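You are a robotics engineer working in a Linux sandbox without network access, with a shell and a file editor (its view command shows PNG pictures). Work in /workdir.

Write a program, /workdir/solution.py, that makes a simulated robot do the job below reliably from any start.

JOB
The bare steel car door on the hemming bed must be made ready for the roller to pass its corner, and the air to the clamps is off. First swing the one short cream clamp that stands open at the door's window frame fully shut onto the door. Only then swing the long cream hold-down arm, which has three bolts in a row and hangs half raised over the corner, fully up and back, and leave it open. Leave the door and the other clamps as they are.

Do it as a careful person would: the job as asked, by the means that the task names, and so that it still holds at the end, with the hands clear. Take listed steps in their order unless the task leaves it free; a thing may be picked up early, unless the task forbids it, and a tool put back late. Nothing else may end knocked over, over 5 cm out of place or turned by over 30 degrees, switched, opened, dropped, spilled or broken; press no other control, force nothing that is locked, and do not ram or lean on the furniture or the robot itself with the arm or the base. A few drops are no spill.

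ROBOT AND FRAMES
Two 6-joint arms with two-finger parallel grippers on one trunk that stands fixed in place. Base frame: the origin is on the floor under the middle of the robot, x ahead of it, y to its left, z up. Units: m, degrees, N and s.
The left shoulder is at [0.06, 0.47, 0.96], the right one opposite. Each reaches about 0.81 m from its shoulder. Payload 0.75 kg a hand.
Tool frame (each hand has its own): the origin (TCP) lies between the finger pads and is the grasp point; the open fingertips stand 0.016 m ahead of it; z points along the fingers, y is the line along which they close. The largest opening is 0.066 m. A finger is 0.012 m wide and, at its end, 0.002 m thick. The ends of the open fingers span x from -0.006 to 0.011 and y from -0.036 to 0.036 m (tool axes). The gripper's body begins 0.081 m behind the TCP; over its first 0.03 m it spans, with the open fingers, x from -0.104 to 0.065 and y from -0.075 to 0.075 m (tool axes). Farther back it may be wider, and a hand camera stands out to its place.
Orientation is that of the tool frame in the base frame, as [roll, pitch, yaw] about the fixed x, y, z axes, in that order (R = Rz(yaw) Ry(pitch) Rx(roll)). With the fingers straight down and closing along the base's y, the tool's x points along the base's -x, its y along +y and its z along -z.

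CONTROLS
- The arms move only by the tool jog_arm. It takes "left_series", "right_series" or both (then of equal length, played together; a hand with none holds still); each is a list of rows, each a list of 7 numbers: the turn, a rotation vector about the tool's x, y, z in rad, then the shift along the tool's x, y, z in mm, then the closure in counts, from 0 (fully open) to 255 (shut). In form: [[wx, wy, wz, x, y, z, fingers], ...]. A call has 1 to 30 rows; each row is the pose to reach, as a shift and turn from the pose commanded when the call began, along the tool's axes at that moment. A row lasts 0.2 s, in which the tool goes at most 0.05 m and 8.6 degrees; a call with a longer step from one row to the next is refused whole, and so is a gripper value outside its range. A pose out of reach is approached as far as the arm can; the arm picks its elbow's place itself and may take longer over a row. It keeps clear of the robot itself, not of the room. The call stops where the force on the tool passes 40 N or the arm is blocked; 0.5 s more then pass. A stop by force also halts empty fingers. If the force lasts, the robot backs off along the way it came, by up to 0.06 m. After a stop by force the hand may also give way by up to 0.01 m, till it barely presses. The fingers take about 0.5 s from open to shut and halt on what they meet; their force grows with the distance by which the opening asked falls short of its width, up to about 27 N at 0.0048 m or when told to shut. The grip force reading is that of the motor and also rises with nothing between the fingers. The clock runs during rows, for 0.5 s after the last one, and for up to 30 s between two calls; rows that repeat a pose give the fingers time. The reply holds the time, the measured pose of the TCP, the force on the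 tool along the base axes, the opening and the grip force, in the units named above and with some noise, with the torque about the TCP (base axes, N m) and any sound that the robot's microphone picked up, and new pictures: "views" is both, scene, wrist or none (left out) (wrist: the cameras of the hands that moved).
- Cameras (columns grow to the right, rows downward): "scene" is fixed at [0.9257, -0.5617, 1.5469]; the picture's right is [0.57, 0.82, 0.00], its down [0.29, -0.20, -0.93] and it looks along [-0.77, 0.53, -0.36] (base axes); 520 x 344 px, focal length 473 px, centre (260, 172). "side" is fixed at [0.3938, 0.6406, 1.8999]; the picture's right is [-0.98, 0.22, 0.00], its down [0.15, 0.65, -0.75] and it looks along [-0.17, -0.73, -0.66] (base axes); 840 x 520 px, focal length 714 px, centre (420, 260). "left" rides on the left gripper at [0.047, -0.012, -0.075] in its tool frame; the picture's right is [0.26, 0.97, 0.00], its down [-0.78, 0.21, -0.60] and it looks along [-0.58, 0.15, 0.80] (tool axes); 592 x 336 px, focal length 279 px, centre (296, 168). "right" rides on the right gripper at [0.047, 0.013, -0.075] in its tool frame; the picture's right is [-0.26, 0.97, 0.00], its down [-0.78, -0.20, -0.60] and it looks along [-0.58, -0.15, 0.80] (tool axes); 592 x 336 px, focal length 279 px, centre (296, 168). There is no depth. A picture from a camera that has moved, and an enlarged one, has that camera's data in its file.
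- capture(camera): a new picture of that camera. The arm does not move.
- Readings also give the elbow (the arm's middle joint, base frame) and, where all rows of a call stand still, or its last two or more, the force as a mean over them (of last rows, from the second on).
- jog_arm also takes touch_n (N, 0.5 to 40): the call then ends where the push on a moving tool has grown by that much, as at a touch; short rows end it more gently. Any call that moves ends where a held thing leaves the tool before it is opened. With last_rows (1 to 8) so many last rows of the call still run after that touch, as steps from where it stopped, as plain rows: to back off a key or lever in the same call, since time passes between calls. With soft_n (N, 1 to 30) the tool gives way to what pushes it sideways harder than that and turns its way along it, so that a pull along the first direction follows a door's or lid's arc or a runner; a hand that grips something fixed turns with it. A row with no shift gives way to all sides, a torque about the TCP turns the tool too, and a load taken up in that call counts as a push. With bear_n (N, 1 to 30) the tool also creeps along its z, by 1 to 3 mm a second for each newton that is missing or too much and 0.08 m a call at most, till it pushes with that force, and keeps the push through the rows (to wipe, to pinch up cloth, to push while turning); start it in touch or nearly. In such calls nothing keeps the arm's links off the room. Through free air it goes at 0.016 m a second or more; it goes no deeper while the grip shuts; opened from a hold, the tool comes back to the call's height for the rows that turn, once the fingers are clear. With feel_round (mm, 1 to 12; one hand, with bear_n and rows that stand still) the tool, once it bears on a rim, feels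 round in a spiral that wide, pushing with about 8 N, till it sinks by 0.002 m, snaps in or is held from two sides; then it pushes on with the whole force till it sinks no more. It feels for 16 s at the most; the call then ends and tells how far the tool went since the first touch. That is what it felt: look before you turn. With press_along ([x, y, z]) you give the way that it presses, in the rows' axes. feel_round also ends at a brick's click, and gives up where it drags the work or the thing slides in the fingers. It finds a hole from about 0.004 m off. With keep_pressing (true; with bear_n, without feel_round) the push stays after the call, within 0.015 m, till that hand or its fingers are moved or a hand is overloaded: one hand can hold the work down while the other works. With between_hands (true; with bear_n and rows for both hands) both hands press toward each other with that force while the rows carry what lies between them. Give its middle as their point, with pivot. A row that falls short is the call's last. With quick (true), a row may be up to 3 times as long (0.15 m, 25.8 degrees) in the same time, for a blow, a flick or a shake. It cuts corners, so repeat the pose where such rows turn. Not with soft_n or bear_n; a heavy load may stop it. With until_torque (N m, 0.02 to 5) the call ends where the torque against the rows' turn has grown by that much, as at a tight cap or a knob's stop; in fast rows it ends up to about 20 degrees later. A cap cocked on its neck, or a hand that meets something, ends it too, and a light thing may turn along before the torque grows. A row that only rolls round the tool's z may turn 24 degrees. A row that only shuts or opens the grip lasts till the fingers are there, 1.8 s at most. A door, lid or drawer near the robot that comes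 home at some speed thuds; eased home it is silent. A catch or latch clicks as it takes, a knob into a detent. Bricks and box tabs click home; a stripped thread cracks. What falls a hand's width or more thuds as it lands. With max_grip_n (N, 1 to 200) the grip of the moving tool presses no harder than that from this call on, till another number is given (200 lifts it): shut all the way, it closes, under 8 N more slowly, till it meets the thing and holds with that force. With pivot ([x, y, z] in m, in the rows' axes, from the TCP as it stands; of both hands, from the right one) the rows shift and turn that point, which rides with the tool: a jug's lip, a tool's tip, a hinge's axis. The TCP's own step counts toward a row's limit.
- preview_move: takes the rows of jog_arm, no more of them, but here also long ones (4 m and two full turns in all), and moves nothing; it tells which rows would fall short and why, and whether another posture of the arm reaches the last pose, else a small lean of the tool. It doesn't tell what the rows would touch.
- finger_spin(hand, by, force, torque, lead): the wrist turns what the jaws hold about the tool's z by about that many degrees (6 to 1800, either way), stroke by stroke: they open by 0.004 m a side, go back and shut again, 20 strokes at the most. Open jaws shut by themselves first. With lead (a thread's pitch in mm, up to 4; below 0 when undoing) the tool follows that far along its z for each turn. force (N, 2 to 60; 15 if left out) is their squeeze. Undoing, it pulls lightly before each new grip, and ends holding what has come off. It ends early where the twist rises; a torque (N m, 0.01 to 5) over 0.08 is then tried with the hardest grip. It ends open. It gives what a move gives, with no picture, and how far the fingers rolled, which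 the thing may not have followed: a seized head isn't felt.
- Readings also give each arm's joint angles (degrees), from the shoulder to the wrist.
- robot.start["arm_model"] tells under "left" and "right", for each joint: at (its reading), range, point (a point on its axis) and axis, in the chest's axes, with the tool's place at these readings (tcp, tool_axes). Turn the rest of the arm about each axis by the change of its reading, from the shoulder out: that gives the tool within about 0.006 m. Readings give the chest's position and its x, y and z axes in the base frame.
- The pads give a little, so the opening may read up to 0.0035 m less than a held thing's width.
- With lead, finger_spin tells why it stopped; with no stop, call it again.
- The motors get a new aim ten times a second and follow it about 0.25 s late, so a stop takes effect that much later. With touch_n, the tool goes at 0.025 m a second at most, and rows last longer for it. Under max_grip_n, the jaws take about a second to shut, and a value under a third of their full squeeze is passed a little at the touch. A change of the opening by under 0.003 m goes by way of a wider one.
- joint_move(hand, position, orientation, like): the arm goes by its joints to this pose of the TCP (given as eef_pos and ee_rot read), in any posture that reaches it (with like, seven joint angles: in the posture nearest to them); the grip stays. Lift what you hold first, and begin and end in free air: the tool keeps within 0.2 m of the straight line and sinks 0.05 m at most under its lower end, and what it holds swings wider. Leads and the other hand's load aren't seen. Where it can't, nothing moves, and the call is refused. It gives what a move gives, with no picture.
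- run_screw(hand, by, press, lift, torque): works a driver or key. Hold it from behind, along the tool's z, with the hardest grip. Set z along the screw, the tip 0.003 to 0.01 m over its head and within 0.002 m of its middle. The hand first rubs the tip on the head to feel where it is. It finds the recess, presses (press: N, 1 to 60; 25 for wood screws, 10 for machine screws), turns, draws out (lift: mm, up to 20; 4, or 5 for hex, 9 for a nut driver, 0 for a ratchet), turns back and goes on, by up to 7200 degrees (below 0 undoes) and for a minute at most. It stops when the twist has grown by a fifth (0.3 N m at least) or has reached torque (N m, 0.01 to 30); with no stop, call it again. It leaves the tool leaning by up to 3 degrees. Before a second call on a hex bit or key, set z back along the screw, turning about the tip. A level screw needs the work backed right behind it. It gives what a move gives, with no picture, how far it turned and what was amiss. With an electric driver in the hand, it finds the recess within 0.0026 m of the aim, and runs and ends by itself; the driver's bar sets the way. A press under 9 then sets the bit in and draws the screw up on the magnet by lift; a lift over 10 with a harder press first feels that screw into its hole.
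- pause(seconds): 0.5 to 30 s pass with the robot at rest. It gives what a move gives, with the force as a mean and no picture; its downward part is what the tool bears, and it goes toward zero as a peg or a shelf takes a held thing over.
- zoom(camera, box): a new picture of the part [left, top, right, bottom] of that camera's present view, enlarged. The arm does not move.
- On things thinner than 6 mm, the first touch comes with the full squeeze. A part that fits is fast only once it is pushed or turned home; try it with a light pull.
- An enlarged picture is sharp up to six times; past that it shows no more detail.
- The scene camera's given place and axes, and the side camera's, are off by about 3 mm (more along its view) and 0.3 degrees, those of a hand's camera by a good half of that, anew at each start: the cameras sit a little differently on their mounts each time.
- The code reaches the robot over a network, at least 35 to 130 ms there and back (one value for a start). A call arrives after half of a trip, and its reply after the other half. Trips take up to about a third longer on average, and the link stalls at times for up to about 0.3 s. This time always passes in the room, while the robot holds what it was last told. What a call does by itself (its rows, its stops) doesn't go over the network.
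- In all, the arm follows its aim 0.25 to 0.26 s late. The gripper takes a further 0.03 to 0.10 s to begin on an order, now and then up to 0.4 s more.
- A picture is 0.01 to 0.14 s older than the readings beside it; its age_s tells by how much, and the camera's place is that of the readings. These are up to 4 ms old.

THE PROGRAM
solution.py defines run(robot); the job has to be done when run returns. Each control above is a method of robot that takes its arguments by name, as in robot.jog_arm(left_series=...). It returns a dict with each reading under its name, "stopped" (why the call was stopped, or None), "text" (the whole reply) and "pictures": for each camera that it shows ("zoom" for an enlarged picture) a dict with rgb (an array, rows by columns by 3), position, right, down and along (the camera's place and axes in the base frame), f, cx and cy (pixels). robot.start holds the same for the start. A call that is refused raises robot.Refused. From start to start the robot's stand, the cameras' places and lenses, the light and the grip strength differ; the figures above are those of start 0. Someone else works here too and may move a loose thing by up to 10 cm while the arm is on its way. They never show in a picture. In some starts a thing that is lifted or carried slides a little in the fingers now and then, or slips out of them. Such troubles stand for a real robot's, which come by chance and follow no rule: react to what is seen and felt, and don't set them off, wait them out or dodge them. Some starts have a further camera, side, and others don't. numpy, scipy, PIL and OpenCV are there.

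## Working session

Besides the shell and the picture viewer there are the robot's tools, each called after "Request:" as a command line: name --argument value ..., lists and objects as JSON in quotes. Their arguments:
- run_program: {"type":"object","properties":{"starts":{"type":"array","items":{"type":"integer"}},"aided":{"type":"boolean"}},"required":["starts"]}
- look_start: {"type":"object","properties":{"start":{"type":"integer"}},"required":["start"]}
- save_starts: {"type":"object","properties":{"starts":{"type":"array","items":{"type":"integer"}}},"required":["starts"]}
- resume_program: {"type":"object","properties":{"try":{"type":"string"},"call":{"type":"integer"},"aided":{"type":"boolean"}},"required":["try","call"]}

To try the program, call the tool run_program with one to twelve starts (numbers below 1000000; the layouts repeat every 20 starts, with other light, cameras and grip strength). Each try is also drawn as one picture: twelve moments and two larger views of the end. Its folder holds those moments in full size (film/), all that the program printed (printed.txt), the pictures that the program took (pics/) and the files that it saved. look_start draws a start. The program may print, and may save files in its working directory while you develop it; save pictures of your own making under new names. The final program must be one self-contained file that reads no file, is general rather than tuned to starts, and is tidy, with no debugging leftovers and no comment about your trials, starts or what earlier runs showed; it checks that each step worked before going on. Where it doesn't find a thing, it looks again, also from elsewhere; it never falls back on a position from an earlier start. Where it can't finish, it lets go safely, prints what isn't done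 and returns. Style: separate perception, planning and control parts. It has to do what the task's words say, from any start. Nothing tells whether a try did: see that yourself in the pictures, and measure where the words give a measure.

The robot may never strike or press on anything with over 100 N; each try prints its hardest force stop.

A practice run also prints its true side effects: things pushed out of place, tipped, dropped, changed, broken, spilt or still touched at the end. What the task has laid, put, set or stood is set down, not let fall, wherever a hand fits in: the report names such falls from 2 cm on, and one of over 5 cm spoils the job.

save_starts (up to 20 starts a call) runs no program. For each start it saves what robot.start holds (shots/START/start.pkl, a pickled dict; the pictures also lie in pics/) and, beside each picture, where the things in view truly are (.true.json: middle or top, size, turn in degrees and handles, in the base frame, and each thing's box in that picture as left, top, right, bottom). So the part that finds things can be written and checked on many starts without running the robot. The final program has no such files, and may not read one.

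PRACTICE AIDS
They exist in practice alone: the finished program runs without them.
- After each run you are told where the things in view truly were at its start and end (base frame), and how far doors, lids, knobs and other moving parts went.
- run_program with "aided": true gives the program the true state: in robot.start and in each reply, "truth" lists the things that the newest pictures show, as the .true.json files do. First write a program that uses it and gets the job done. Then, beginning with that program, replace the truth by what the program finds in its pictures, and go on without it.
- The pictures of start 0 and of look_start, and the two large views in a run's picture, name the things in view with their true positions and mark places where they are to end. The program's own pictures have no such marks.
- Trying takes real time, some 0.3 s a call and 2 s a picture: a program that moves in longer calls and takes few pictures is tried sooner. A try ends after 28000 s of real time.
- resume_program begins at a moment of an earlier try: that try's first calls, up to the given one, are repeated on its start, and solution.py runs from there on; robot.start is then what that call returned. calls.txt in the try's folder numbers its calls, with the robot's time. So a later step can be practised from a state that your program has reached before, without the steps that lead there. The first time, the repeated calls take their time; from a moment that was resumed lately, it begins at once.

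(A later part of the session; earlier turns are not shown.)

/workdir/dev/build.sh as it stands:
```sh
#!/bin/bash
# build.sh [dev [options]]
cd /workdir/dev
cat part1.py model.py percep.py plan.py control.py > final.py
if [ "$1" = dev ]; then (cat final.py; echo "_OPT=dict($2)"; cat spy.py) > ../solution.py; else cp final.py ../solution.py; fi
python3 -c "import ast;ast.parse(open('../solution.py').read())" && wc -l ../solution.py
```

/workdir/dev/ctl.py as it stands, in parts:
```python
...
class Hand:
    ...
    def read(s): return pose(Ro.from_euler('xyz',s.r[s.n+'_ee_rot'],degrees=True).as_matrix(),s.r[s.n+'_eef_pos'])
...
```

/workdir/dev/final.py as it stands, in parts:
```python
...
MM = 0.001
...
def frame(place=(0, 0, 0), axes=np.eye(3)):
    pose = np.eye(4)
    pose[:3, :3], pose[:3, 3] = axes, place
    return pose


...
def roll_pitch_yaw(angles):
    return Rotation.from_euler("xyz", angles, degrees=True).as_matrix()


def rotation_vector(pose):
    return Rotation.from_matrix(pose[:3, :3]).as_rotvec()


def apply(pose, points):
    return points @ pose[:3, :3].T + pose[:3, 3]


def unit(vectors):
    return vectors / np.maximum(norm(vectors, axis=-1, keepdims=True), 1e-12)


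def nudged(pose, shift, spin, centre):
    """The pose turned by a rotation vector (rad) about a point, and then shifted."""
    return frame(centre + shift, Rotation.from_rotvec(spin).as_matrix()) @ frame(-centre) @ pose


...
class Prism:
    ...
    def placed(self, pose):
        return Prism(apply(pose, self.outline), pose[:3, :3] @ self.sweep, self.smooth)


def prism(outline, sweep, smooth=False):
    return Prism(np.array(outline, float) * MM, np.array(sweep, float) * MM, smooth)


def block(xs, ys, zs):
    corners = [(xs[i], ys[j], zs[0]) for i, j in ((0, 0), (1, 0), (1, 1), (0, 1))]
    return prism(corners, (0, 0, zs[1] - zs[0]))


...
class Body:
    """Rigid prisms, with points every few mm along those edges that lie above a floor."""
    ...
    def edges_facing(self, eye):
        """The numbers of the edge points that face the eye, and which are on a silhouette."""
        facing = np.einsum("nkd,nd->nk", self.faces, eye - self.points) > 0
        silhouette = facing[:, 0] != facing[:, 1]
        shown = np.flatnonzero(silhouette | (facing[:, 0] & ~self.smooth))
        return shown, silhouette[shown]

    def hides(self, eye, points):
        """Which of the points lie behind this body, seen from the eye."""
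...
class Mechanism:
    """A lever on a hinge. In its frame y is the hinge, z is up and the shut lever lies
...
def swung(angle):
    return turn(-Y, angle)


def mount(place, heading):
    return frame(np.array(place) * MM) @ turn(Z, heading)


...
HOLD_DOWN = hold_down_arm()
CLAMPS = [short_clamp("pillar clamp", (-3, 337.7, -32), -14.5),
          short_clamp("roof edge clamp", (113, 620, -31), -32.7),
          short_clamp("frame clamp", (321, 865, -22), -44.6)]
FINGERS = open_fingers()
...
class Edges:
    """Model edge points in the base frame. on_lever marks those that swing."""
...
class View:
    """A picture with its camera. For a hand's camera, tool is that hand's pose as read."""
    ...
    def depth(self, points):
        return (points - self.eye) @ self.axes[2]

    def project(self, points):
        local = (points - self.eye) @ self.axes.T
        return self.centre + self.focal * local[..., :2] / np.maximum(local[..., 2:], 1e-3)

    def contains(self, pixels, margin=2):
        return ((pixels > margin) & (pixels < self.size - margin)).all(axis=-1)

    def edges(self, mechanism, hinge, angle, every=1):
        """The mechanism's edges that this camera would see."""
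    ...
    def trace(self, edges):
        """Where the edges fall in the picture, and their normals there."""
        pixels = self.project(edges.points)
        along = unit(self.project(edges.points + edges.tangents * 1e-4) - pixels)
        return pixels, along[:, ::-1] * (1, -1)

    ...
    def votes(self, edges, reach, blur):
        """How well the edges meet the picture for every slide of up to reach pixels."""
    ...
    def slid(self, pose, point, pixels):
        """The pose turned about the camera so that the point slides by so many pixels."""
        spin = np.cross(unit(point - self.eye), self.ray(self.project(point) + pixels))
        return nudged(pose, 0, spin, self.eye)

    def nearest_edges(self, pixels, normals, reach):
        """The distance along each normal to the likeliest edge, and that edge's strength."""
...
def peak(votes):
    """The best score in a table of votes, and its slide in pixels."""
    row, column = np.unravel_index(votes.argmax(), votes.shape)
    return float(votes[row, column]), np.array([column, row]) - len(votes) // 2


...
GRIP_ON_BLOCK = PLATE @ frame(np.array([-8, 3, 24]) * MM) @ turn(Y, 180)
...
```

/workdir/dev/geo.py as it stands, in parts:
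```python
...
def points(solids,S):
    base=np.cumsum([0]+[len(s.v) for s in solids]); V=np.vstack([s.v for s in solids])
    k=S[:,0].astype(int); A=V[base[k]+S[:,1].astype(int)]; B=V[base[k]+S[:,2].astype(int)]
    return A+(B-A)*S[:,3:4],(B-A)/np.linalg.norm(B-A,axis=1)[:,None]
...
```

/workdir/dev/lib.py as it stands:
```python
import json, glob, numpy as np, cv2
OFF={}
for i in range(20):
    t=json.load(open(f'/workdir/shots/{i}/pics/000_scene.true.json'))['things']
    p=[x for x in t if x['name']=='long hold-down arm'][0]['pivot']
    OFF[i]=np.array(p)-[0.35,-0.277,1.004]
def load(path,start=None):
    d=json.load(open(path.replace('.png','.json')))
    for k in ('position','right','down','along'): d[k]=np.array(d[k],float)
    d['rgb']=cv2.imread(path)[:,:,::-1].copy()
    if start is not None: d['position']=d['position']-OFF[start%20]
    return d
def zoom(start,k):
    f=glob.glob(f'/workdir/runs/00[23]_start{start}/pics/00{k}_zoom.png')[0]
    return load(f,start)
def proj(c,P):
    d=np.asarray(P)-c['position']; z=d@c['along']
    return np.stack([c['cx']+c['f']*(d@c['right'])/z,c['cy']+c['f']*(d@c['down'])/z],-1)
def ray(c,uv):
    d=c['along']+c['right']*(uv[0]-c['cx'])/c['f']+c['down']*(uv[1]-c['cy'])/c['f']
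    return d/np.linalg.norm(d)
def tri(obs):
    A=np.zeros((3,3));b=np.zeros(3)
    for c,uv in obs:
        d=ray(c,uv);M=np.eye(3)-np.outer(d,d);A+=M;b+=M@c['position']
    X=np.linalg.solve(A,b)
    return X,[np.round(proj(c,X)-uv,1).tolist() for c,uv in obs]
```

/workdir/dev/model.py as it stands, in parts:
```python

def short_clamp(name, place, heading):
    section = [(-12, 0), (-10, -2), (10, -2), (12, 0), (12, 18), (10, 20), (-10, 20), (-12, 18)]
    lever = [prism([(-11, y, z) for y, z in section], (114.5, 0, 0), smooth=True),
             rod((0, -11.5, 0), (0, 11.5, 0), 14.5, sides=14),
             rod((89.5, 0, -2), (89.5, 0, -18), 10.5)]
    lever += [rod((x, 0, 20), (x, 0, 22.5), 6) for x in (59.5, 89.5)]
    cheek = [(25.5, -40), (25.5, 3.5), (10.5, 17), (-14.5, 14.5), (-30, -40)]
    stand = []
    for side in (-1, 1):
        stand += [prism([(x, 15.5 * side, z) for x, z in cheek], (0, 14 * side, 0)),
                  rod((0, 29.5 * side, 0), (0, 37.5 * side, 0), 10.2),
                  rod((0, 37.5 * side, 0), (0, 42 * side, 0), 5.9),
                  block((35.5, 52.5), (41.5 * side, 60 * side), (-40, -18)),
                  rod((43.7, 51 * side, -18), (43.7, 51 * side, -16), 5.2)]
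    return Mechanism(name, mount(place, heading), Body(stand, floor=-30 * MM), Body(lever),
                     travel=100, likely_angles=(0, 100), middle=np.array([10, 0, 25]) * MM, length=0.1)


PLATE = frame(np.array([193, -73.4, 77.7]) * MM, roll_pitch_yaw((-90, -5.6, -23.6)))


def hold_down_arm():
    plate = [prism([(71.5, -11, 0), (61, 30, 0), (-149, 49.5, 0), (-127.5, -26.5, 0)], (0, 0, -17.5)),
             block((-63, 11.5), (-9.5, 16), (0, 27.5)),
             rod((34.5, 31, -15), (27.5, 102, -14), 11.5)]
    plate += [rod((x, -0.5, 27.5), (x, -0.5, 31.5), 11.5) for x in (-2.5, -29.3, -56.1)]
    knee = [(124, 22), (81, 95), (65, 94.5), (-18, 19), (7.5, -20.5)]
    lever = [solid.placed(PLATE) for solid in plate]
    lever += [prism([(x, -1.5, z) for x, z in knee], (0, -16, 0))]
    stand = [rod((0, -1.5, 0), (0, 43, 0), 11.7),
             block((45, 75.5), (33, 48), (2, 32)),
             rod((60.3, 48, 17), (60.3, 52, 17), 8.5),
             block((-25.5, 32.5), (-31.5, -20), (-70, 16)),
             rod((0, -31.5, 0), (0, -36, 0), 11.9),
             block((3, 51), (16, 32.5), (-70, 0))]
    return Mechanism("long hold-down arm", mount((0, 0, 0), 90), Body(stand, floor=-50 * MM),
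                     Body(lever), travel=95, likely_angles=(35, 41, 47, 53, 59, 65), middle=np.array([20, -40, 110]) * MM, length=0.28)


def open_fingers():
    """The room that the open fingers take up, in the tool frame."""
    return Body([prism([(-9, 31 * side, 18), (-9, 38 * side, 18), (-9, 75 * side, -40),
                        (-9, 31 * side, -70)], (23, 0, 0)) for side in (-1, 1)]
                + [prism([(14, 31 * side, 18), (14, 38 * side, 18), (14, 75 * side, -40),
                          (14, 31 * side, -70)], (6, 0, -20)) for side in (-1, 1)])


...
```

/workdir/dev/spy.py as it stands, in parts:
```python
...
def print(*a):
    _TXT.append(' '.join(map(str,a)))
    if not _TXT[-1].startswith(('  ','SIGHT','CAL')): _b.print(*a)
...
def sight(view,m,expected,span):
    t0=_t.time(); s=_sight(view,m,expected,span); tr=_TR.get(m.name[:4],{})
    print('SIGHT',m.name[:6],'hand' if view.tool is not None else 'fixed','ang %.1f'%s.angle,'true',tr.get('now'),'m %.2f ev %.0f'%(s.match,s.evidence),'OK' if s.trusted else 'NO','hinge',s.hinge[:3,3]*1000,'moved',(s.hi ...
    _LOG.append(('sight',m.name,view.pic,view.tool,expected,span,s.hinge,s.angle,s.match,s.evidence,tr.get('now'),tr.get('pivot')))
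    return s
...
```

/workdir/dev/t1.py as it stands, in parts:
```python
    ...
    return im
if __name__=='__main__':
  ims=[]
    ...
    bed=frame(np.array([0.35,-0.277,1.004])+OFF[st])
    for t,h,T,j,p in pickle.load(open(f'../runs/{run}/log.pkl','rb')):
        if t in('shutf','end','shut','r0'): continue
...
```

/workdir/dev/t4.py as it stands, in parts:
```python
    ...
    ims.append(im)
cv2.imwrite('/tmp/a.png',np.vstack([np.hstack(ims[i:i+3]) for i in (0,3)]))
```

```bash
cd /workdir/dev; cut -c1-220 ../runs/008_start10/trace.txt; cat ../runs/008_start10/calls.txt | cut -c1-200; cat > t5.py <<'E'
import pickle,glob,sys,time
exec(open('final.py').read())
np.set_printoptions(precision=1,suppress=True,linewidth=200)
MECH={m.name:m for m in CLAMPS+[HOLD_DOWN]}
def overlay(v,pic,m,hinge,angle,size=None,half=None,gamma=0.7):
    im=np.clip(255*(pic['rgb'][:,:,::-1]/255.)**gamma,0,255).astype(np.uint8)
    e=v.edges(m,hinge,angle); px=v.project(e.points)
    lo,hi=np.maximum(px.min(0),0),np.minimum(px.max(0),v.size); c=(lo+hi)/2; size=size or 500
    k=size/((hi-lo).max()*1.15); M=np.array([[k,0,size/2-k*(c[0]-0.5)],[0,k,size/2-k*(c[1]-0.5)]])
    im=cv2.warpAffine(im,M,(size,size),flags=cv2.INTER_CUBIC)
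    for u,l in zip((px-c)*k+size/2,e.on_lever): cv2.circle(im,(int(round(u[0])),int(round(u[1]))),1,(0,255,0) if l else (0,0,255),-1)
    return im
def sights(run): return [l for l in pickle.load(open(f'{run}/log.pkl','rb')) if l[0]=='sight']
if __name__=='__main__':
    ims=[]
    for run,k in(('008_start10',1),('008_start9',1),('008_start100',3),('008_start9',3),('008_start9',4),('008_start14',4)):
        l=sights('../runs/'+run)[k]; ims.append(overlay(View(l[2],l[3]),l[2],MECH[l[1]],l[6],l[7]))
    cv2.imwrite('/tmp/a.png',np.vstack([np.hstack(ims[i:i+3]) for i in (0,3)]))
E
python3 t5.py
```

```text
SIGHT long h fixed ang 56.1 true 56.0 m 0.64 ev 250 OK hinge [ 347.9 -219.9 1002.2] moved [-6.5  1.6 -3.3] [-0.1  0.  -0.9] 1.2s
SIGHT pillar fixed ang 49.2 true 100.0 m 0.57 ev 145 OK hinge [362.8 112.5 978.5] moved [13.  -5.3  8.8] [ 0.1 -0.  -0.5] 1.5s
SIGHT roof e fixed ang 0.8 true None m 0.72 ev 152 OK hinge [484.2 385.2 982.9] moved [ 14.1 -13.2  12.7] [0.  0.  0.9] 1.3s
  l follow<move<hand_at          n16 t 13.8 at [ 526.   650.9 1149.3] err [-82.  -64.2   4.1] [ 2.6  6.4 12. ] F 14 [-10.9  -6.9  -5.6] w65.9 
Not done: shut the open clamp and swing the hold-down arm back (the left hand fell 0.104 m short).
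1 9.4 s zoom
2 10.1 s zoom
3 10.6 s zoom
4 13.8 s jog_arm
```

View /tmp/a.png

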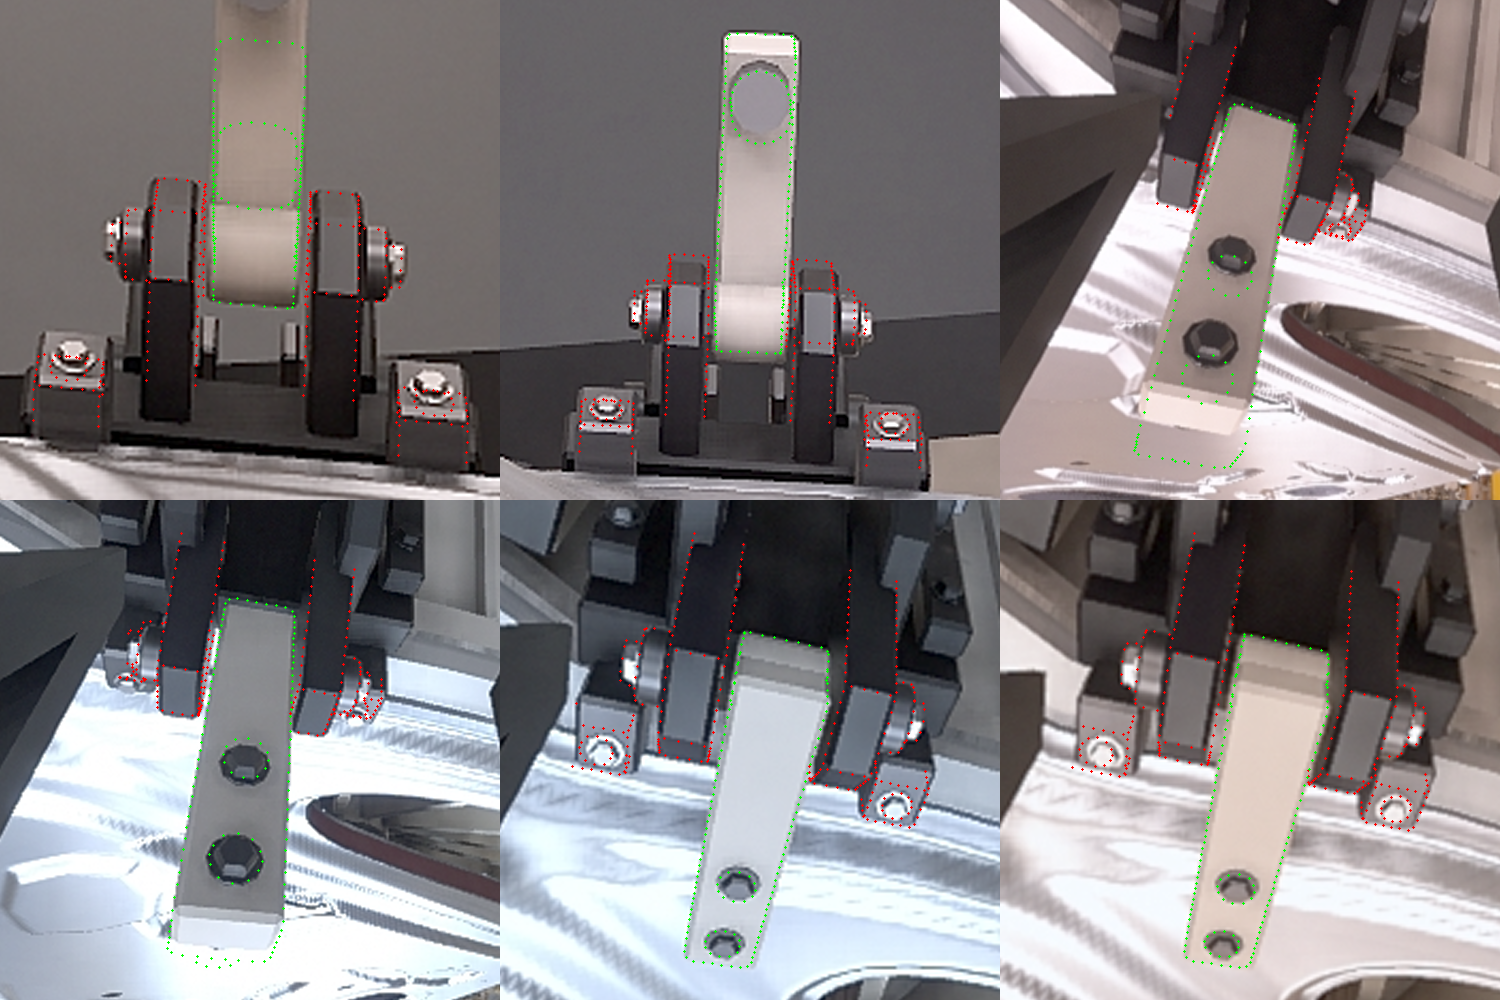

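```bash
cd /workdir/dev; cat > ba2.py <<'E'
from t5 import *
from lib import zoom,OFF
import json,re
cv2.setNumThreads(1)
CL=dict(w=12.5,z0=-2,z1=20,c=2,x0=-11,x1=102,hw=12,hr=14.5,p0=89,p1=85,pz=-19,pr=10.5,b0=58.5,b1=88,br=6.3,bh=23,
 k0=26,k1=26,k1z=4,k2=11,k2z=18,k3=-15,k3z=16,k4=-31,ci=16,co=29.5,wr=10.2,wo=37.5,tr=5.9,to=42,
 s0=35,s1=53,s2=41,s3=61,sz=-18,ux=43.7,uy=51,uz=-16,ur=5.5)
def clamp(p):
    g=type('o',(),p); w,c=g.w,g.c
    section=[(-w,g.z0+c),(c-w,g.z0),(w-c,g.z0),(w,g.z0+c),(w,g.z1-c),(w-c,g.z1),(c-w,g.z1),(-w,g.z1-c)]
    lever=[prism([(g.x0,y,z) for y,z in section],(g.x1-g.x0,0,0),smooth=True),rod((0,-g.hw,0),(0,g.hw,0),g.hr,sides=14),rod((g.p0,0,g.z0),(g.p1,0,g.pz),g.pr)]
    lever+=[rod((x,0,g.z1),(x,0,g.bh),g.br) for x in(g.b0,g.b1)]
    cheek=[(g.k0,-40),(g.k1,g.k1z),(g.k2,g.k2z),(g.k3,g.k3z),(g.k4,-40)]
    stand=[]
    for s in(-1,1):
        stand+=[prism([(x,g.ci*s,z) for x,z in cheek],(0,(g.co-g.ci)*s,0)),rod((0,g.co*s,0),(0,g.wo*s,0),g.wr),rod((0,g.wo*s,0),(0,g.to*s,0),g.tr),
          block((g.s0,g.s1),(g.s2*s,g.s3*s),(-40,g.sz)),rod((g.ux,g.uy*s,g.sz),(g.ux,g.uy*s,g.uz),g.ur)]
    return Body(stand,floor=-30*MM),Body(lever)
AR=dict(px=193,py=-73.4,pz=77.7,pr=-90,pp=-5.6,pw=-23.6,a0=71.5,a1=-11,a2=61,a3=30,a4=-149,a5=49.5,a6=-127.5,a7=-26.5,th=-17.5,
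 b0=-63,b1=11.5,b2=-9.5,b3=16,bh=27.5,r0=34.5,r2=-15,r3=27.5,r4=102,r5=-14,rr=11.5,c0=-2.5,cs=26.8,cy=-0.5,ch=31.5,cr=11.5,
 k0=124,k1=22,k2=81,k3=95,k4=65,k5=94.5,k6=-18,k7=19,k8=7.5,k9=-20.5,ky=-1.5,kt=-16,sl=43,sr=11.7,
 d0=45,d1=75.5,d2=33,d3=48,d4=2,d5=32,e0=60.3,e1=17,e2=52,er=8.5,f0=-25.5,f1=32.5,f2=-31.5,f3=-20,f5=16,g1=-36,gr=11.9,h0=3,h1=51,h2=16,h3=32.5,h5=0)
def arm(p):
    g=type('o',(),p); P=frame(np.array([g.px,g.py,g.pz])*MM,roll_pitch_yaw((g.pr,g.pp,g.pw)))
    plate=[prism([(g.a0,g.a1,0),(g.a2,g.a3,0),(g.a4,g.a5,0),(g.a6,g.a7,0)],(0,0,g.th)),block((g.b0,g.b1),(g.b2,g.b3),(0,g.bh)),rod((g.r0,31,g.r2),(g.r3,g.r4,g.r5),g.rr)]
    plate+=[rod((g.c0-i*g.cs,g.cy,g.bh),(g.c0-i*g.cs,g.cy,g.ch),g.cr) for i in range(3)]
    knee=[(g.k0,g.k1),(g.k2,g.k3),(g.k4,g.k5),(g.k6,g.k7),(g.k8,g.k9)]
    lever=[s.placed(P) for s in plate]+[prism([(x,g.ky,z) for x,z in knee],(0,g.kt,0))]
    stand=[rod((0,g.ky,0),(0,g.sl,0),g.sr),block((g.d0,g.d1),(g.d2,g.d3),(g.d4,g.d5)),rod((g.e0,g.d3,g.e1),(g.e0,g.e2,g.e1),g.er),
      block((g.f0,g.f1),(g.f2,g.f3),(-70,g.f5)),rod((0,g.f2,0),(0,g.g1,0),g.gr),block((g.h0,g.h1),(g.h2,g.h3),(-70,g.h5))]
    return Body(stand,floor=-50*MM),Body(lever)
_svd=np.linalg.svd
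def rod(start,end,radius,sides=10):
    sweep=np.subtract(end,start); a=unit(np.cross(sweep,(1,0.3,0.2))); across=np.array([a,np.cross(unit(sweep*1.),a)])
    angles=np.arange(sides)*2*np.pi/sides
    return prism(start+radius*np.c_[np.cos(angles),np.sin(angles)]@across,sweep,True)
def data(kind):
    D=[]
    for run in sorted(glob.glob('../runs/00[789]_start*')):
        st=int(run.split('start')[1]); bed=frame(np.array([0.35,-0.277,1.004])+OFF[st%20])
        for l in sights(run):
            m=MECH[l[1]]
            if (m is HOLD_DOWN)!=(kind=='arm'): continue
            ang=l[10] if l[10] is not None else -0.2
            D.append(dict(pic=l[2],tool=l[3],m=m,true=bed@m.mount,ang=ang,hinge=l[6],tag=f'{st}{m.name[0]}'))
    for st in(0,2,3,5,6,7,11,12,15,16,17,18):
        for k in((2,4) if kind=='arm' else(1,3)):
            p=zoom(st,k); p['position']=p['position']+OFF[st]; m=HOLD_DOWN if kind=='arm' else CLAMPS[0]
            H=frame(np.array([0.35,-0.277,1.004])+OFF[st])@m.mount
            sc=min(1,2200/(p['f']/norm(H[:3,3]-p['position'])))
            if sc<1:
                h,w=p['rgb'].shape[:2]; W,Hh=round(w*sc),round(h*sc); p['rgb']=cv2.resize(p['rgb'],(W,Hh),interpolation=cv2.INTER_AREA); p['f']*=W/w; p['cx']*=W/w; p['cy']*=Hh/h
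            D.append(dict(pic=p,tool=None,m=m,true=H,ang=56 if kind=='arm' else 100,hinge=None,tag=f'z{st}'))
    return D
def visible(v,bodies,hinge,ang):
    poses=[hinge,hinge@swung(ang)]; out=[]
    for b,(body,pose) in enumerate(zip(bodies,poses)):
        idx,sil=body.edges_facing(apply(inv(pose),v.eye)); P=apply(pose,body.points[idx]); ok=v.contains(v.project(P))
        for b2,p2 in list(zip(bodies,poses))+([] if v.tool is None else[(FINGERS,v.tool)]):
            ok&=~b2.hides(apply(inv(p2),v.eye),apply(inv(p2),P))
        out.append((idx[ok],sil[ok],pose))
    return out
def refine(kind,par,fixed=(),reaches=(6,6,5,5,4,4,3,3,3,2,2),prior=2.0):
    import dataclasses
    build=arm if kind=='arm' else clamp; D=data(kind); keys=[k for k in par if k not in fixed]; par=dict(par); x0=np.array([par[k] for k in keys],float)
    bodies=build(par)
    for d in D:
        v=d['v']=View(d['pic'],d['tool']); m=dataclasses.replace(d['m'],stand=bodies[0],lever=bodies[1])
        if d['tool'] is None:
            mid=apply(d['true'],m.middle); s,sl=peak(v.votes(v.edges(m,d['true'],d['ang']),30,1.5)); d['hinge']=v.slid(d['true'],mid,sl); v._edge_maps={}
        else:
            d['hinge']=sight(v,m,d['true'],(d['ang'],d['ang'])).hinge if 0 else d['hinge']
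    for reach in reaches:
        bodies=build(par); J=[[],[]]
        for k in keys:
            for eps in(0.003,-0.003):
                b2=build(dict(par,**{k:par[k]+eps}))
                if all(len(a.points)==len(b.points) for a,b in zip(bodies,b2)): break
            for b in(0,1): J[b].append((b2[b].points-bodies[b].points)/eps if len(b2[b].points)==len(bodies[b].points) else 0*bodies[b].points)
        J=[np.array(j) for j in J]; n=len(keys); H=np.eye(n)/prior**2; g=-(np.array([par[k] for k in keys])-x0)/prior**2; back=[]; ms=[]
        for d in D:
            v=d['v']; rows=[];miss=[];W=[];met=[];ww=[]
            centre=v.eye if v.tool is None else v.tool[:3,3]
            for b,(idx,sil,pose) in enumerate(visible(v,bodies,d['hinge'],d['ang'])):
                if not len(idx): continue
                e=Edges(apply(pose,bodies[b].points[idx]),bodies[b].tangents[idx]@pose[:3,:3].T,np.where(sil,1,.4),np.full(len(idx),b))
                px,nr=v.trace(e); mi,st=v.nearest_edges(px,nr,reach)
                pull=(nr@v.axes[:2]*v.focal-(nr*(px-v.centre)).sum(1)[:,None]*v.axes[2])/v.depth(e.points)[:,None]
                rows.append(np.c_[np.einsum('knd,nd->nk',J[b][:,idx],pull@pose[:3,:3]),pull,np.cross(e.points-centre,pull)]); miss.append(mi)
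                W.append(e.weights*st/(1+(mi/(0.35*reach))**2)/16); met.append(e.weights*st*np.exp(-(mi/1.5)**2)); ww.append(e.weights)
            A=np.vstack(rows);miss=np.concatenate(miss);W=np.concatenate(W); d['match']=np.concatenate(met).sum()/np.concatenate(ww).sum(); ms.append(d['match'])
            S=1/np.r_[[0.003]*3,np.radians([.2]*3)]**2 if v.tool is None else 1/np.r_[[0.005]*3,np.radians([3]*3)]**2
            stray=d['hinge']@inv(d['true']); off=np.r_[apply(stray,centre)-centre,rotation_vector(stray)]; d['off']=off
            N=A.T@(A*W[:,None]); r=A.T@(W*miss); N[n:,n:]+=np.diag(S); r[n:]-=S*off
            Ci=inv(N[n:,n:]); H+=N[:n,:n]-N[:n,n:]@Ci@N[n:,:n]; g+=r[:n]-N[:n,n:]@Ci@r[n:]; back.append((Ci,N[n:,:n],r[n:],centre))
        dx=np.linalg.solve(H,g)
        for k,s in zip(keys,dx): par[k]+=s
        for d,(Ci,B,r,c) in zip(D,back): s=Ci@(r-B@dx); d['hinge']=nudged(d['hinge'],s[:3],s[3:],c)
        print(reach,'match %.3f'%np.mean(ms),'step %.2f'%abs(dx).max(),flush=True)
    print({k:round(float(v),1) for k,v in par.items()})
    for name,sel in(('fixed',[d for d in D if d['tool'] is None]),('hand',[d for d in D if d['tool'] is not None])):
        o=np.array([d['off'] for d in sel]); rad=[(d['hinge'][:3,3]-d['true'][:3,3])@unit(d['true'][:3,3]-d['v'].eye)*1000 for d in sel]
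        print(name,len(sel),'mean',o.mean(0)[:3]*1000,np.degrees(o.mean(0)[3:]),'sd',o.std(0)[:3]*1000,np.degrees(o.std(0)[3:]),'radial %.1f %.1f'%(np.mean(rad),np.std(rad)))
    return par,D,build(par)
def show(D,bodies,which,size=500):
    import dataclasses
    ims=[overlay(D[i]['v'],D[i]['pic'],dataclasses.replace(D[i]['m'],stand=bodies[0],lever=bodies[1]),D[i]['hinge'],D[i]['ang'],size) for i in which]
    cv2.imwrite('/tmp/a.png',np.vstack([np.hstack(ims[i:i+4]) for i in range(0,len(ims),4)]))
if __name__=='__main__':
    par,D,b=refine('clamp',CL,reaches=(7,7,6,6,5,5,4,4,4,3,3,3,2,2)); json.dump(par,open('cl.json','w'))
    hand=[i for i,d in enumerate(D) if d['tool'] is not None]
    show(D,b,hand[:4]+[-24,-17,-16,-10],450)
E
time python3 ba2.py
```

```text
7 match 0.443 step 1.17
7 match 0.514 step 1.03
6 match 0.554 step 0.72
6 match 0.573 step 0.57
5 match 0.597 step 0.39
5 match 0.610 step 0.27
4 match 0.626 step 0.18
4 match 0.631 step 0.16
4 match 0.635 step 0.13
3 match 0.644 step 0.08
3 match 0.645 step 0.08
3 match 0.646 step 0.07
2 match 0.650 step 0.08
2 match 0.650 step 0.07
{'w': 13.4, 'z0': -2.0, 'z1': 20.0, 'c': 1.8, 'x0': -11.1, 'x1': 103.8, 'hw': 13.0, 'hr': 15.1, 'p0': 90.1, 'p1': 89.5, 'pz': -18.8, 'pr': 10.9, 'b0': 59.8, 'b1': 89.7, 'br': 6.9, 'bh': 21.6, 'k0': 25.1, 'k1': 26.2, 'k1z': 3.4, 'k2': 10.9, 'k2z': 17.3, 'k3': -14.3, 'k3z': 13.8, 'k4': -29.1, 'ci': 17.1, 'co': 31.9, 'wr': 10.6, 'wo': 39.6, 'tr': 5.5, 'to': 44.0, 's0': 37.1, 's1': 52.5, 's2': 41.5, 's3': 61.2, 'sz': -16.2, 'ux': 43.2, 'uy': 51.1, 'uz': -13.6, 'ur': 6.1}
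fixed 53 mean [ 0.  -0.1 -0.2] [-0.  0.  0.] sd [1.3 1.4 1.1] [0.1 0.1 0.1] radial -0.1 0.3
hand 26 mean [-0.  -0.5 -0.4] [ 0.4 -0.1 -0.5] sd [3.7 4.1 2.2] [2.2 2.1 2.1] radial 0.2 3.0
real	0m38.486s
user	0m39.633s
sys	0m0.602s
```

View /tmp/a.png

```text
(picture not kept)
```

```bash
cd /workdir/dev; cat > ba3.py <<'E'
from ba2 import *
par,D,b=refine('arm',AR,fixed=('px','py','pw'),reaches=(5,5,4,4,4,3,3,3,2,2)); json.dump(par,open('ar.json','w'))
hand=[i for i,d in enumerate(D) if d['tool'] is not None]
show(D,b,hand[:4]+[-24,-17,-16,-10],450)
E
time python3 ba3.py
```

```text
5 match 0.548 step 1.08
5 match 0.589 step 0.40
4 match 0.608 step 0.26
4 match 0.613 step 0.11
4 match 0.615 step 0.06
3 match 0.623 step 0.17
3 match 0.624 step 0.09
3 match 0.625 step 0.06
2 match 0.628 step 0.21
2 match 0.627 step 0.12
{'px': 193.0, 'py': -73.4, 'pz': 77.5, 'pr': -89.9, 'pp': -5.7, 'pw': -23.6, 'a0': 71.6, 'a1': -10.9, 'a2': 61.2, 'a3': 30.5, 'a4': -148.7, 'a5': 49.2, 'a6': -127.2, 'a7': -27.1, 'th': -17.3, 'b0': -63.0, 'b1': 11.0, 'b2': -9.5, 'b3': 16.1, 'bh': 28.1, 'r0': 34.2, 'r2': -14.5, 'r3': 27.0, 'r4': 102.3, 'r5': -14.4, 'rr': 11.8, 'c0': -3.0, 'cs': 26.7, 'cy': -0.6, 'ch': 31.1, 'cr': 11.8, 'k0': 124.2, 'k1': 21.6, 'k2': 81.1, 'k3': 96.3, 'k4': 65.7, 'k5': 95.3, 'k6': -17.1, 'k7': 19.9, 'k8': 8.0, 'k9': -20.5, 'ky': -1.4, 'kt': -15.8, 'sl': 43.7, 'sr': 11.5, 'd0': 45.0, 'd1': 76.0, 'd2': 33.1, 'd3': 48.6, 'd4': 2.3, 'd5': 31.8, 'e0': 60.5, 'e1': 16.6, 'e2': 51.8, 'er': 10.1, 'f0': -26.1, 'f1': 32.6, 'f2': -31.3, 'f3': -19.0, 'f5': 16.2, 'g1': -35.7, 'gr': 11.9, 'h0': 2.9, 'h1': 51.1, 'h2': 16.8, 'h3': 32.9, 'h5': -1.8}
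fixed 38 mean [-0.5  0.1 -0. ] [0. 0. 0.] sd [1.3 1.6 1. ] [0.1 0.1 0.1] radial 0.2 1.1
hand 39 mean [-2.5  1.5 -0. ] [0.1 0.5 0.8] sd [4.5 2.6 2.4] [2.4 2.  3.1] radial -2.4 3.7
real	0m51.460s
user	0m57.370s
sys	0m0.849s
```

View /tmp/a.png

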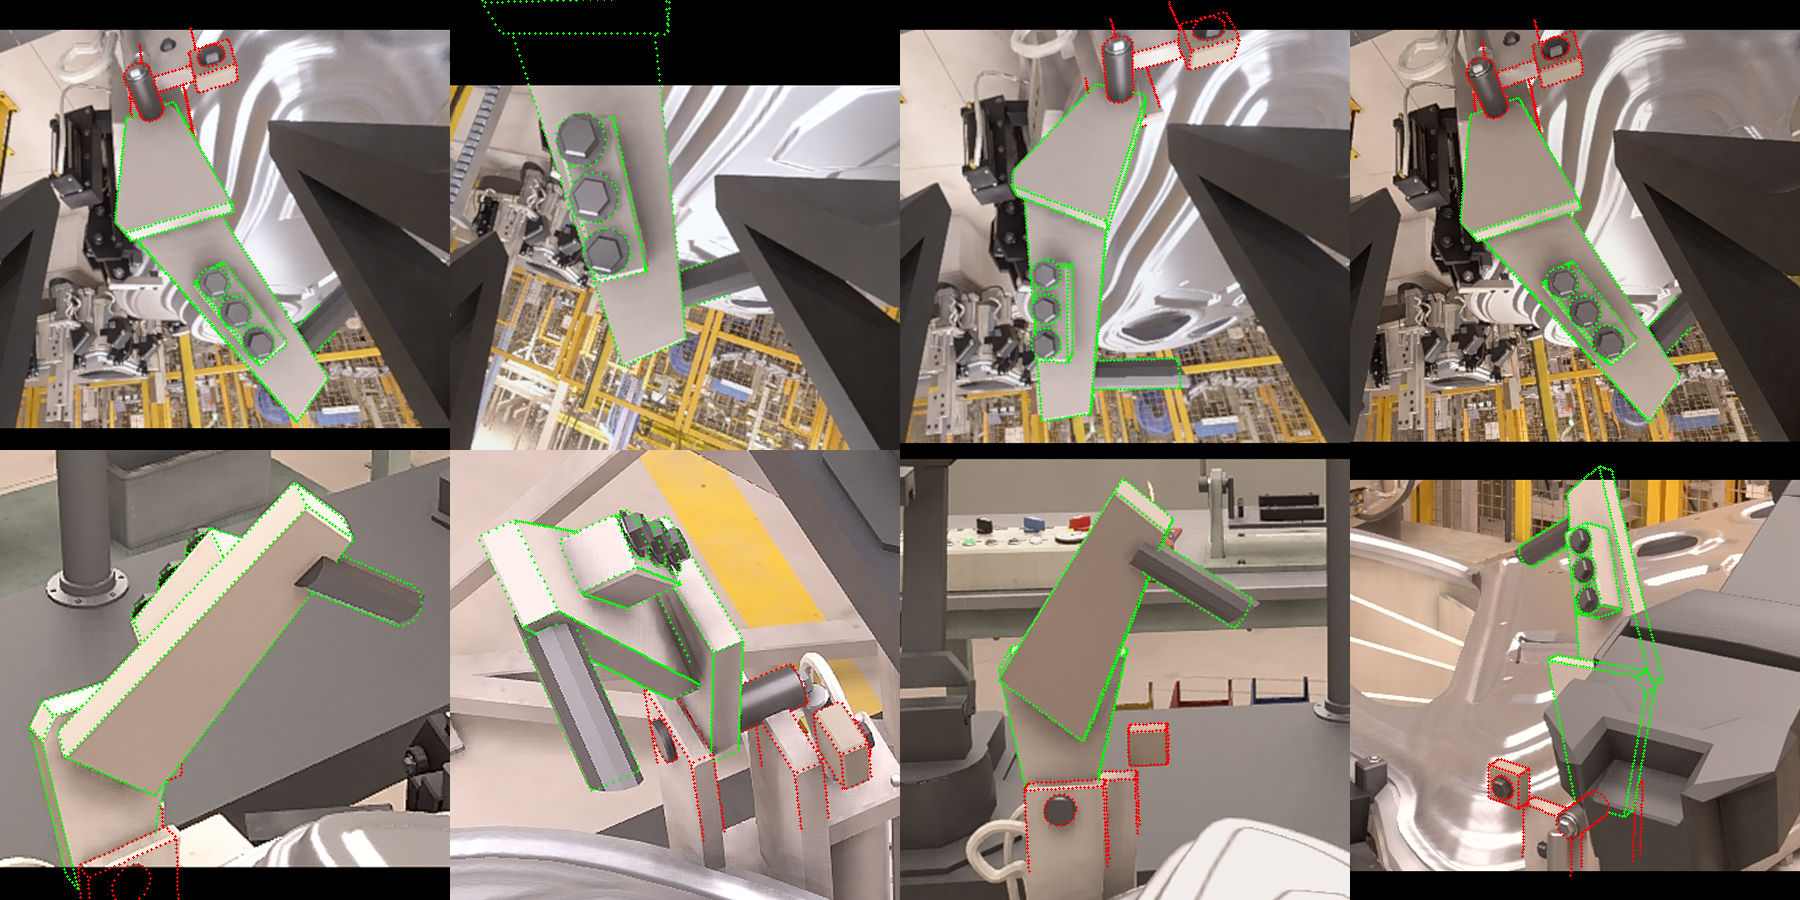

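```bash
cd /workdir/dev; python3 - <<'E'
m=open('model.py').read()
a=m.index('def short_clamp'); b=m.index('def open_fingers')
m=m[:a]+'''def short_clamp(name, place, heading):
    half_section = [(11.6, -2), (13.4, 0), (13.4, 18), (11.6, 20)]
    section = half_section + [(-y, z) for y, z in reversed(half_section)]
    lever = [prism([(-11, y, z) for y, z in section], (114.8, 0, 0), smooth=True),
             rod((0, -13, 0), (0, 13, 0), 15, sides=14),
             rod((90, 0, -2), (89.5, 0, -18.8), 11)]
    lever += [rod((x, 0, 20), (x, 0, 21.6), 6.9) for x in (59.8, 89.7)]
    cheek = [(25, -40), (26.2, 3.4), (11, 17.3), (-14.3, 13.8), (-29, -40)]
    stand = []
    for side in (-1, 1):
        stand += [prism([(x, 17 * side, z) for x, z in cheek], (0, 15 * side, 0)),
                  rod((0, 32 * side, 0), (0, 39.6 * side, 0), 10.6),
                  rod((0, 39.6 * side, 0), (0, 44 * side, 0), 5.5),
                  block((37, 52.5), (41.5 * side, 61 * side), (-40, -16.2)),
                  rod((43.2, 51 * side, -16.2), (43.2, 51 * side, -13.6), 6)]
    return Mechanism(name, mount(place, heading), Body(stand, floor=-30 * MM), Body(lever),
                     length=0.1, middle=np.array([10, 0, 25]) * MM,
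                     travel=100, likely_angles=(0, 100))


PLATE = frame(np.array([193, -73.4, 77.5]) * MM, roll_pitch_yaw((-90, -5.7, -23.6)))


def hold_down_arm():
    outline = [(71.6, -11), (61.2, 30.5), (-148.7, 49.2), (-127.2, -27)]
    plate = [prism([(x, y, 0) for x, y in outline], (0, 0, -17.3)),
             block((-63, 11), (-9.5, 16), (0, 28)),
             rod((34.2, 31, -14.5), (27, 102.3, -14.5), 11.8)]
    plate += [rod((x, -0.6, 28), (x, -0.6, 31), 11.8) for x in (-3, -29.7, -56.4)]
    knee = [(124.2, 21.6), (81, 96.3), (65.7, 95.3), (-17, 20), (8, -20.5)]
    lever = [solid.placed(PLATE) for solid in plate]
    lever += [prism([(x, -1.4, z) for x, z in knee], (0, -15.8, 0))]
    stand = [rod((0, -1.4, 0), (0, 43.7, 0), 11.5),
             block((45, 76), (33, 48.6), (2.3, 31.8)),
             rod((60.5, 48.6, 16.6), (60.5, 51.8, 16.6), 10),
             block((-26, 32.6), (-31.3, -19), (-70, 16.2)),
             rod((0, -31.3, 0), (0, -35.7, 0), 12),
             block((3, 51), (16.8, 33), (-70, -1.8))]
    return Mechanism("long hold-down arm", mount((0, 0, 0), 90),
                     Body(stand, floor=-50 * MM), Body(lever),
                     length=0.28, middle=np.array([20, -40, 110]) * MM,
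                     travel=95, likely_angles=(35, 41, 47, 53, 59, 65))


'''+m[b:]
open('model.py','w').write(m)
E
./build.sh dev; cat > t6.py <<'E'
from t5 import *
from lib import OFF
from multiprocessing import Pool
cv2.setNumThreads(1)
def one(run):
    st=int(run.split('start')[1]); rng=np.random.default_rng(st); bed=frame(np.array([0.35,-0.277,1.004])+OFF[st%20]); out=[]
    for l in sights(run):
        m=MECH[l[1]]; v=View(l[2],l[3]); true=l[10] if l[10] is not None else 0
        kind=m.name[0]+('F' if l[3] is None else 'H')+('%.0f'%(5*round(true/5)))+('b' if l[5][1]-l[5][0]<5 else '')
        s=sight(v,m,l[4],l[5]); H=bed@m.mount
        out.append((kind,'true',st,s.angle-true,s.match,s.evidence,norm(s.hinge[:3,3]-H[:3,3])*1000))
        if l[3] is not None:
            e=nudged(s.hinge,unit(rng.normal(size=3))*0.022,unit(rng.normal(size=3))*np.radians(7),l[3][:3,3])
            p=sight(v,m,e,l[5]); P=apply(swung(true),np.array([0.074,0,0.02]) if m is not HOLD_DOWN else GRIP_ON_BLOCK[:3,3])
            P2=apply(swung(p.angle-s.angle),P)
            out.append((kind,'pert',st,p.angle-true,p.match,p.evidence,norm(apply(p.hinge,P2)-apply(s.hinge,P))*1000))
        # false: mirrored picture
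        pic=dict(l[2],rgb=l[2]['rgb'][::-1].copy()); f=sight(View(pic,l[3]),m,l[4],l[5])
        out.append((kind,'false',st,0,f.match,f.evidence,0))
    return out
if __name__=='__main__':
    with Pool(2) as p: R=sum(p.map(one,sorted(glob.glob('../runs/00[78]_start*'))),[])
    for kind in sorted({r[0] for r in R}):
        for t in('true','pert','false'):
            A=np.array([r[2:] for r in R if r[:2]==(kind,t)])
            if len(A): print('%-8s %-5s n%2d ang %5.1f..%5.1f  match %.2f..%.2f ev %4.0f..%4.0f  dist %.1f..%.1f (worst %d)'%(kind,t,len(A),A[:,1].min(),A[:,1].max(),A[:,2].min(),A[:,2].max(),A[:,3].min(),A[:,3].max(),A[:,4].min(),A[:,4].max(),A[A[:,4].argmax(),0]))
    print([(r[0],r[2],round(r[3]),round(r[4],2),round(r[5]),round(r[6])) for r in R if r[1]=='pert' and r[6]>5])
E
time python3 t6.py
```

```text
858 ../solution.py
fF0      true  n 1 ang  -0.1.. -0.1  match 0.72..0.72 ev  128.. 128  dist 10.6..10.6 (worst 13)
fF0      false n 1 ang   0.0..  0.0  match 0.46..0.46 ev   64..  64  dist 0.0..0.0 (worst 13)
lF55     true  n14 ang  -0.5..  0.8  match 0.55..0.72 ev  185.. 275  dist 1.7..12.1 (worst 9)
lF55     false n14 ang   0.0..  0.0  match 0.13..0.27 ev  -24..  63  dist 0.0..0.0 (worst 4)
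lH55     true  n13 ang  -0.1..  0.5  match 0.60..0.71 ev  271.. 342  dist 5.7..29.8 (worst 102)
lH55     pert  n13 ang  -0.8..  1.4  match 0.53..0.71 ev  209.. 339  dist 0.1..7.2 (worst 106)
lH55     false n13 ang   0.0..  0.0  match 0.21..0.42 ev   54.. 141  dist 0.0..0.0 (worst 4)
lH55b    true  n13 ang  -0.0..  1.5  match 0.61..0.66 ev  110.. 127  dist 2.7..21.5 (worst 107)
lH55b    pert  n13 ang  -2.7..  3.1  match 0.34..0.59 ev   33..  96  dist 3.0..29.2 (worst 13)
lH55b    false n13 ang   0.0..  0.0  match 0.37..0.45 ev   52..  73  dist 0.0..0.0 (worst 4)
lH95     true  n13 ang  -0.2..  0.6  match 0.56..0.65 ev  244.. 300  dist 6.7..31.3 (worst 102)
lH95     pert  n13 ang  -4.6..  2.0  match 0.45..0.68 ev  155.. 306  dist 0.3..14.5 (worst 13)
lH95     false n13 ang   0.0..  0.0  match 0.27..0.41 ev   59.. 102  dist 0.0..0.0 (worst 4)
pF100    true  n14 ang  -1.8..  0.4  match 0.66..0.84 ev  142.. 210  dist 0.8..13.5 (worst 101)
pF100    false n14 ang   0.0..  0.0  match 0.31..0.63 ev   21.. 101  dist 0.0..0.0 (worst 4)
pH0      true  n13 ang  -1.0.. -0.2  match 0.62..0.73 ev  156.. 192  dist 5.0..18.7 (worst 13)
pH0      pert  n13 ang  -1.6..  1.0  match 0.62..0.73 ev  153.. 191  dist 0.0..0.7 (worst 13)
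pH0      false n13 ang   0.0..  0.0  match 0.24..0.38 ev   15..  52  dist 0.0..0.0 (worst 4)
pH100    true  n13 ang  -0.6..  1.6  match 0.60..0.75 ev  102.. 174  dist 5.6..19.5 (worst 13)
pH100    pert  n13 ang -76.2..  2.3  match 0.34..0.74 ev   65.. 166  dist 0.1..71.2 (worst 101)
pH100    false n13 ang   0.0..  0.0  match 0.28..0.47 ev   28..  65  dist 0.0..0.0 (worst 4)
rF0      true  n14 ang  -0.7..  0.6  match 0.69..0.83 ev   73.. 203  dist 2.9..14.5 (worst 100)
rF0      false n14 ang   0.0..  0.0  match 0.45..0.62 ev   10..  70  dist 0.0..0.0 (worst 4)
[('lH55', 4, 0, np.float64(0.54), 236, 6), ('lH55b', 4, 0, np.float64(0.36), 38, 12), ('lH55b', 8, -2, np.float64(0.58), 95, 5), ('lH55b', 100, 3, np.float64(0.38), 47, 9), ('lH95', 100, 2, np.float64(0.47), 207, 8), ('pH100', 101, -76, np.float64(0.45), 84, 71), ('lH55b', 101, -3, np.float64(0.5), 84, 8), ('pH100', 102, -11, np.float64(0.43), 103, 14), ('lH55b', 102, 1, np.float64(0.34), 33, 18), ('pH100', 106, -1, np.float64(0.53), 96, 11), ('lH55', 106, 1, np.float64(0.53), 248, 7), ('pH100', 107, -48, np.float64(0.34), 70, 65), ('lH55', 112, 1, np.float64(0.53), 209, 7), ('lH55b', 112, 0, np.float64(0.42), 58, 11), ('pH100', 13, 2, np.float64(0.57), 108, 8), ('lH55b', 13, 1, np.float64(0.47), 88, 29), ('lH95', 13, -3, np.float64(0.5), 182, 15), ('pH100', 19, -10, np.float64(0.52), 65, 9), ('lH55b', 19, 0, np.float64(0.34), 34, 6), ('lH95', 19, -1, np.float64(0.45), 183, 13), ('lH55b', 9, 2, np.float64(0.36), 38, 8)]
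real	7m16.053s
user	13m44.096s
sys	0m5.104s
```

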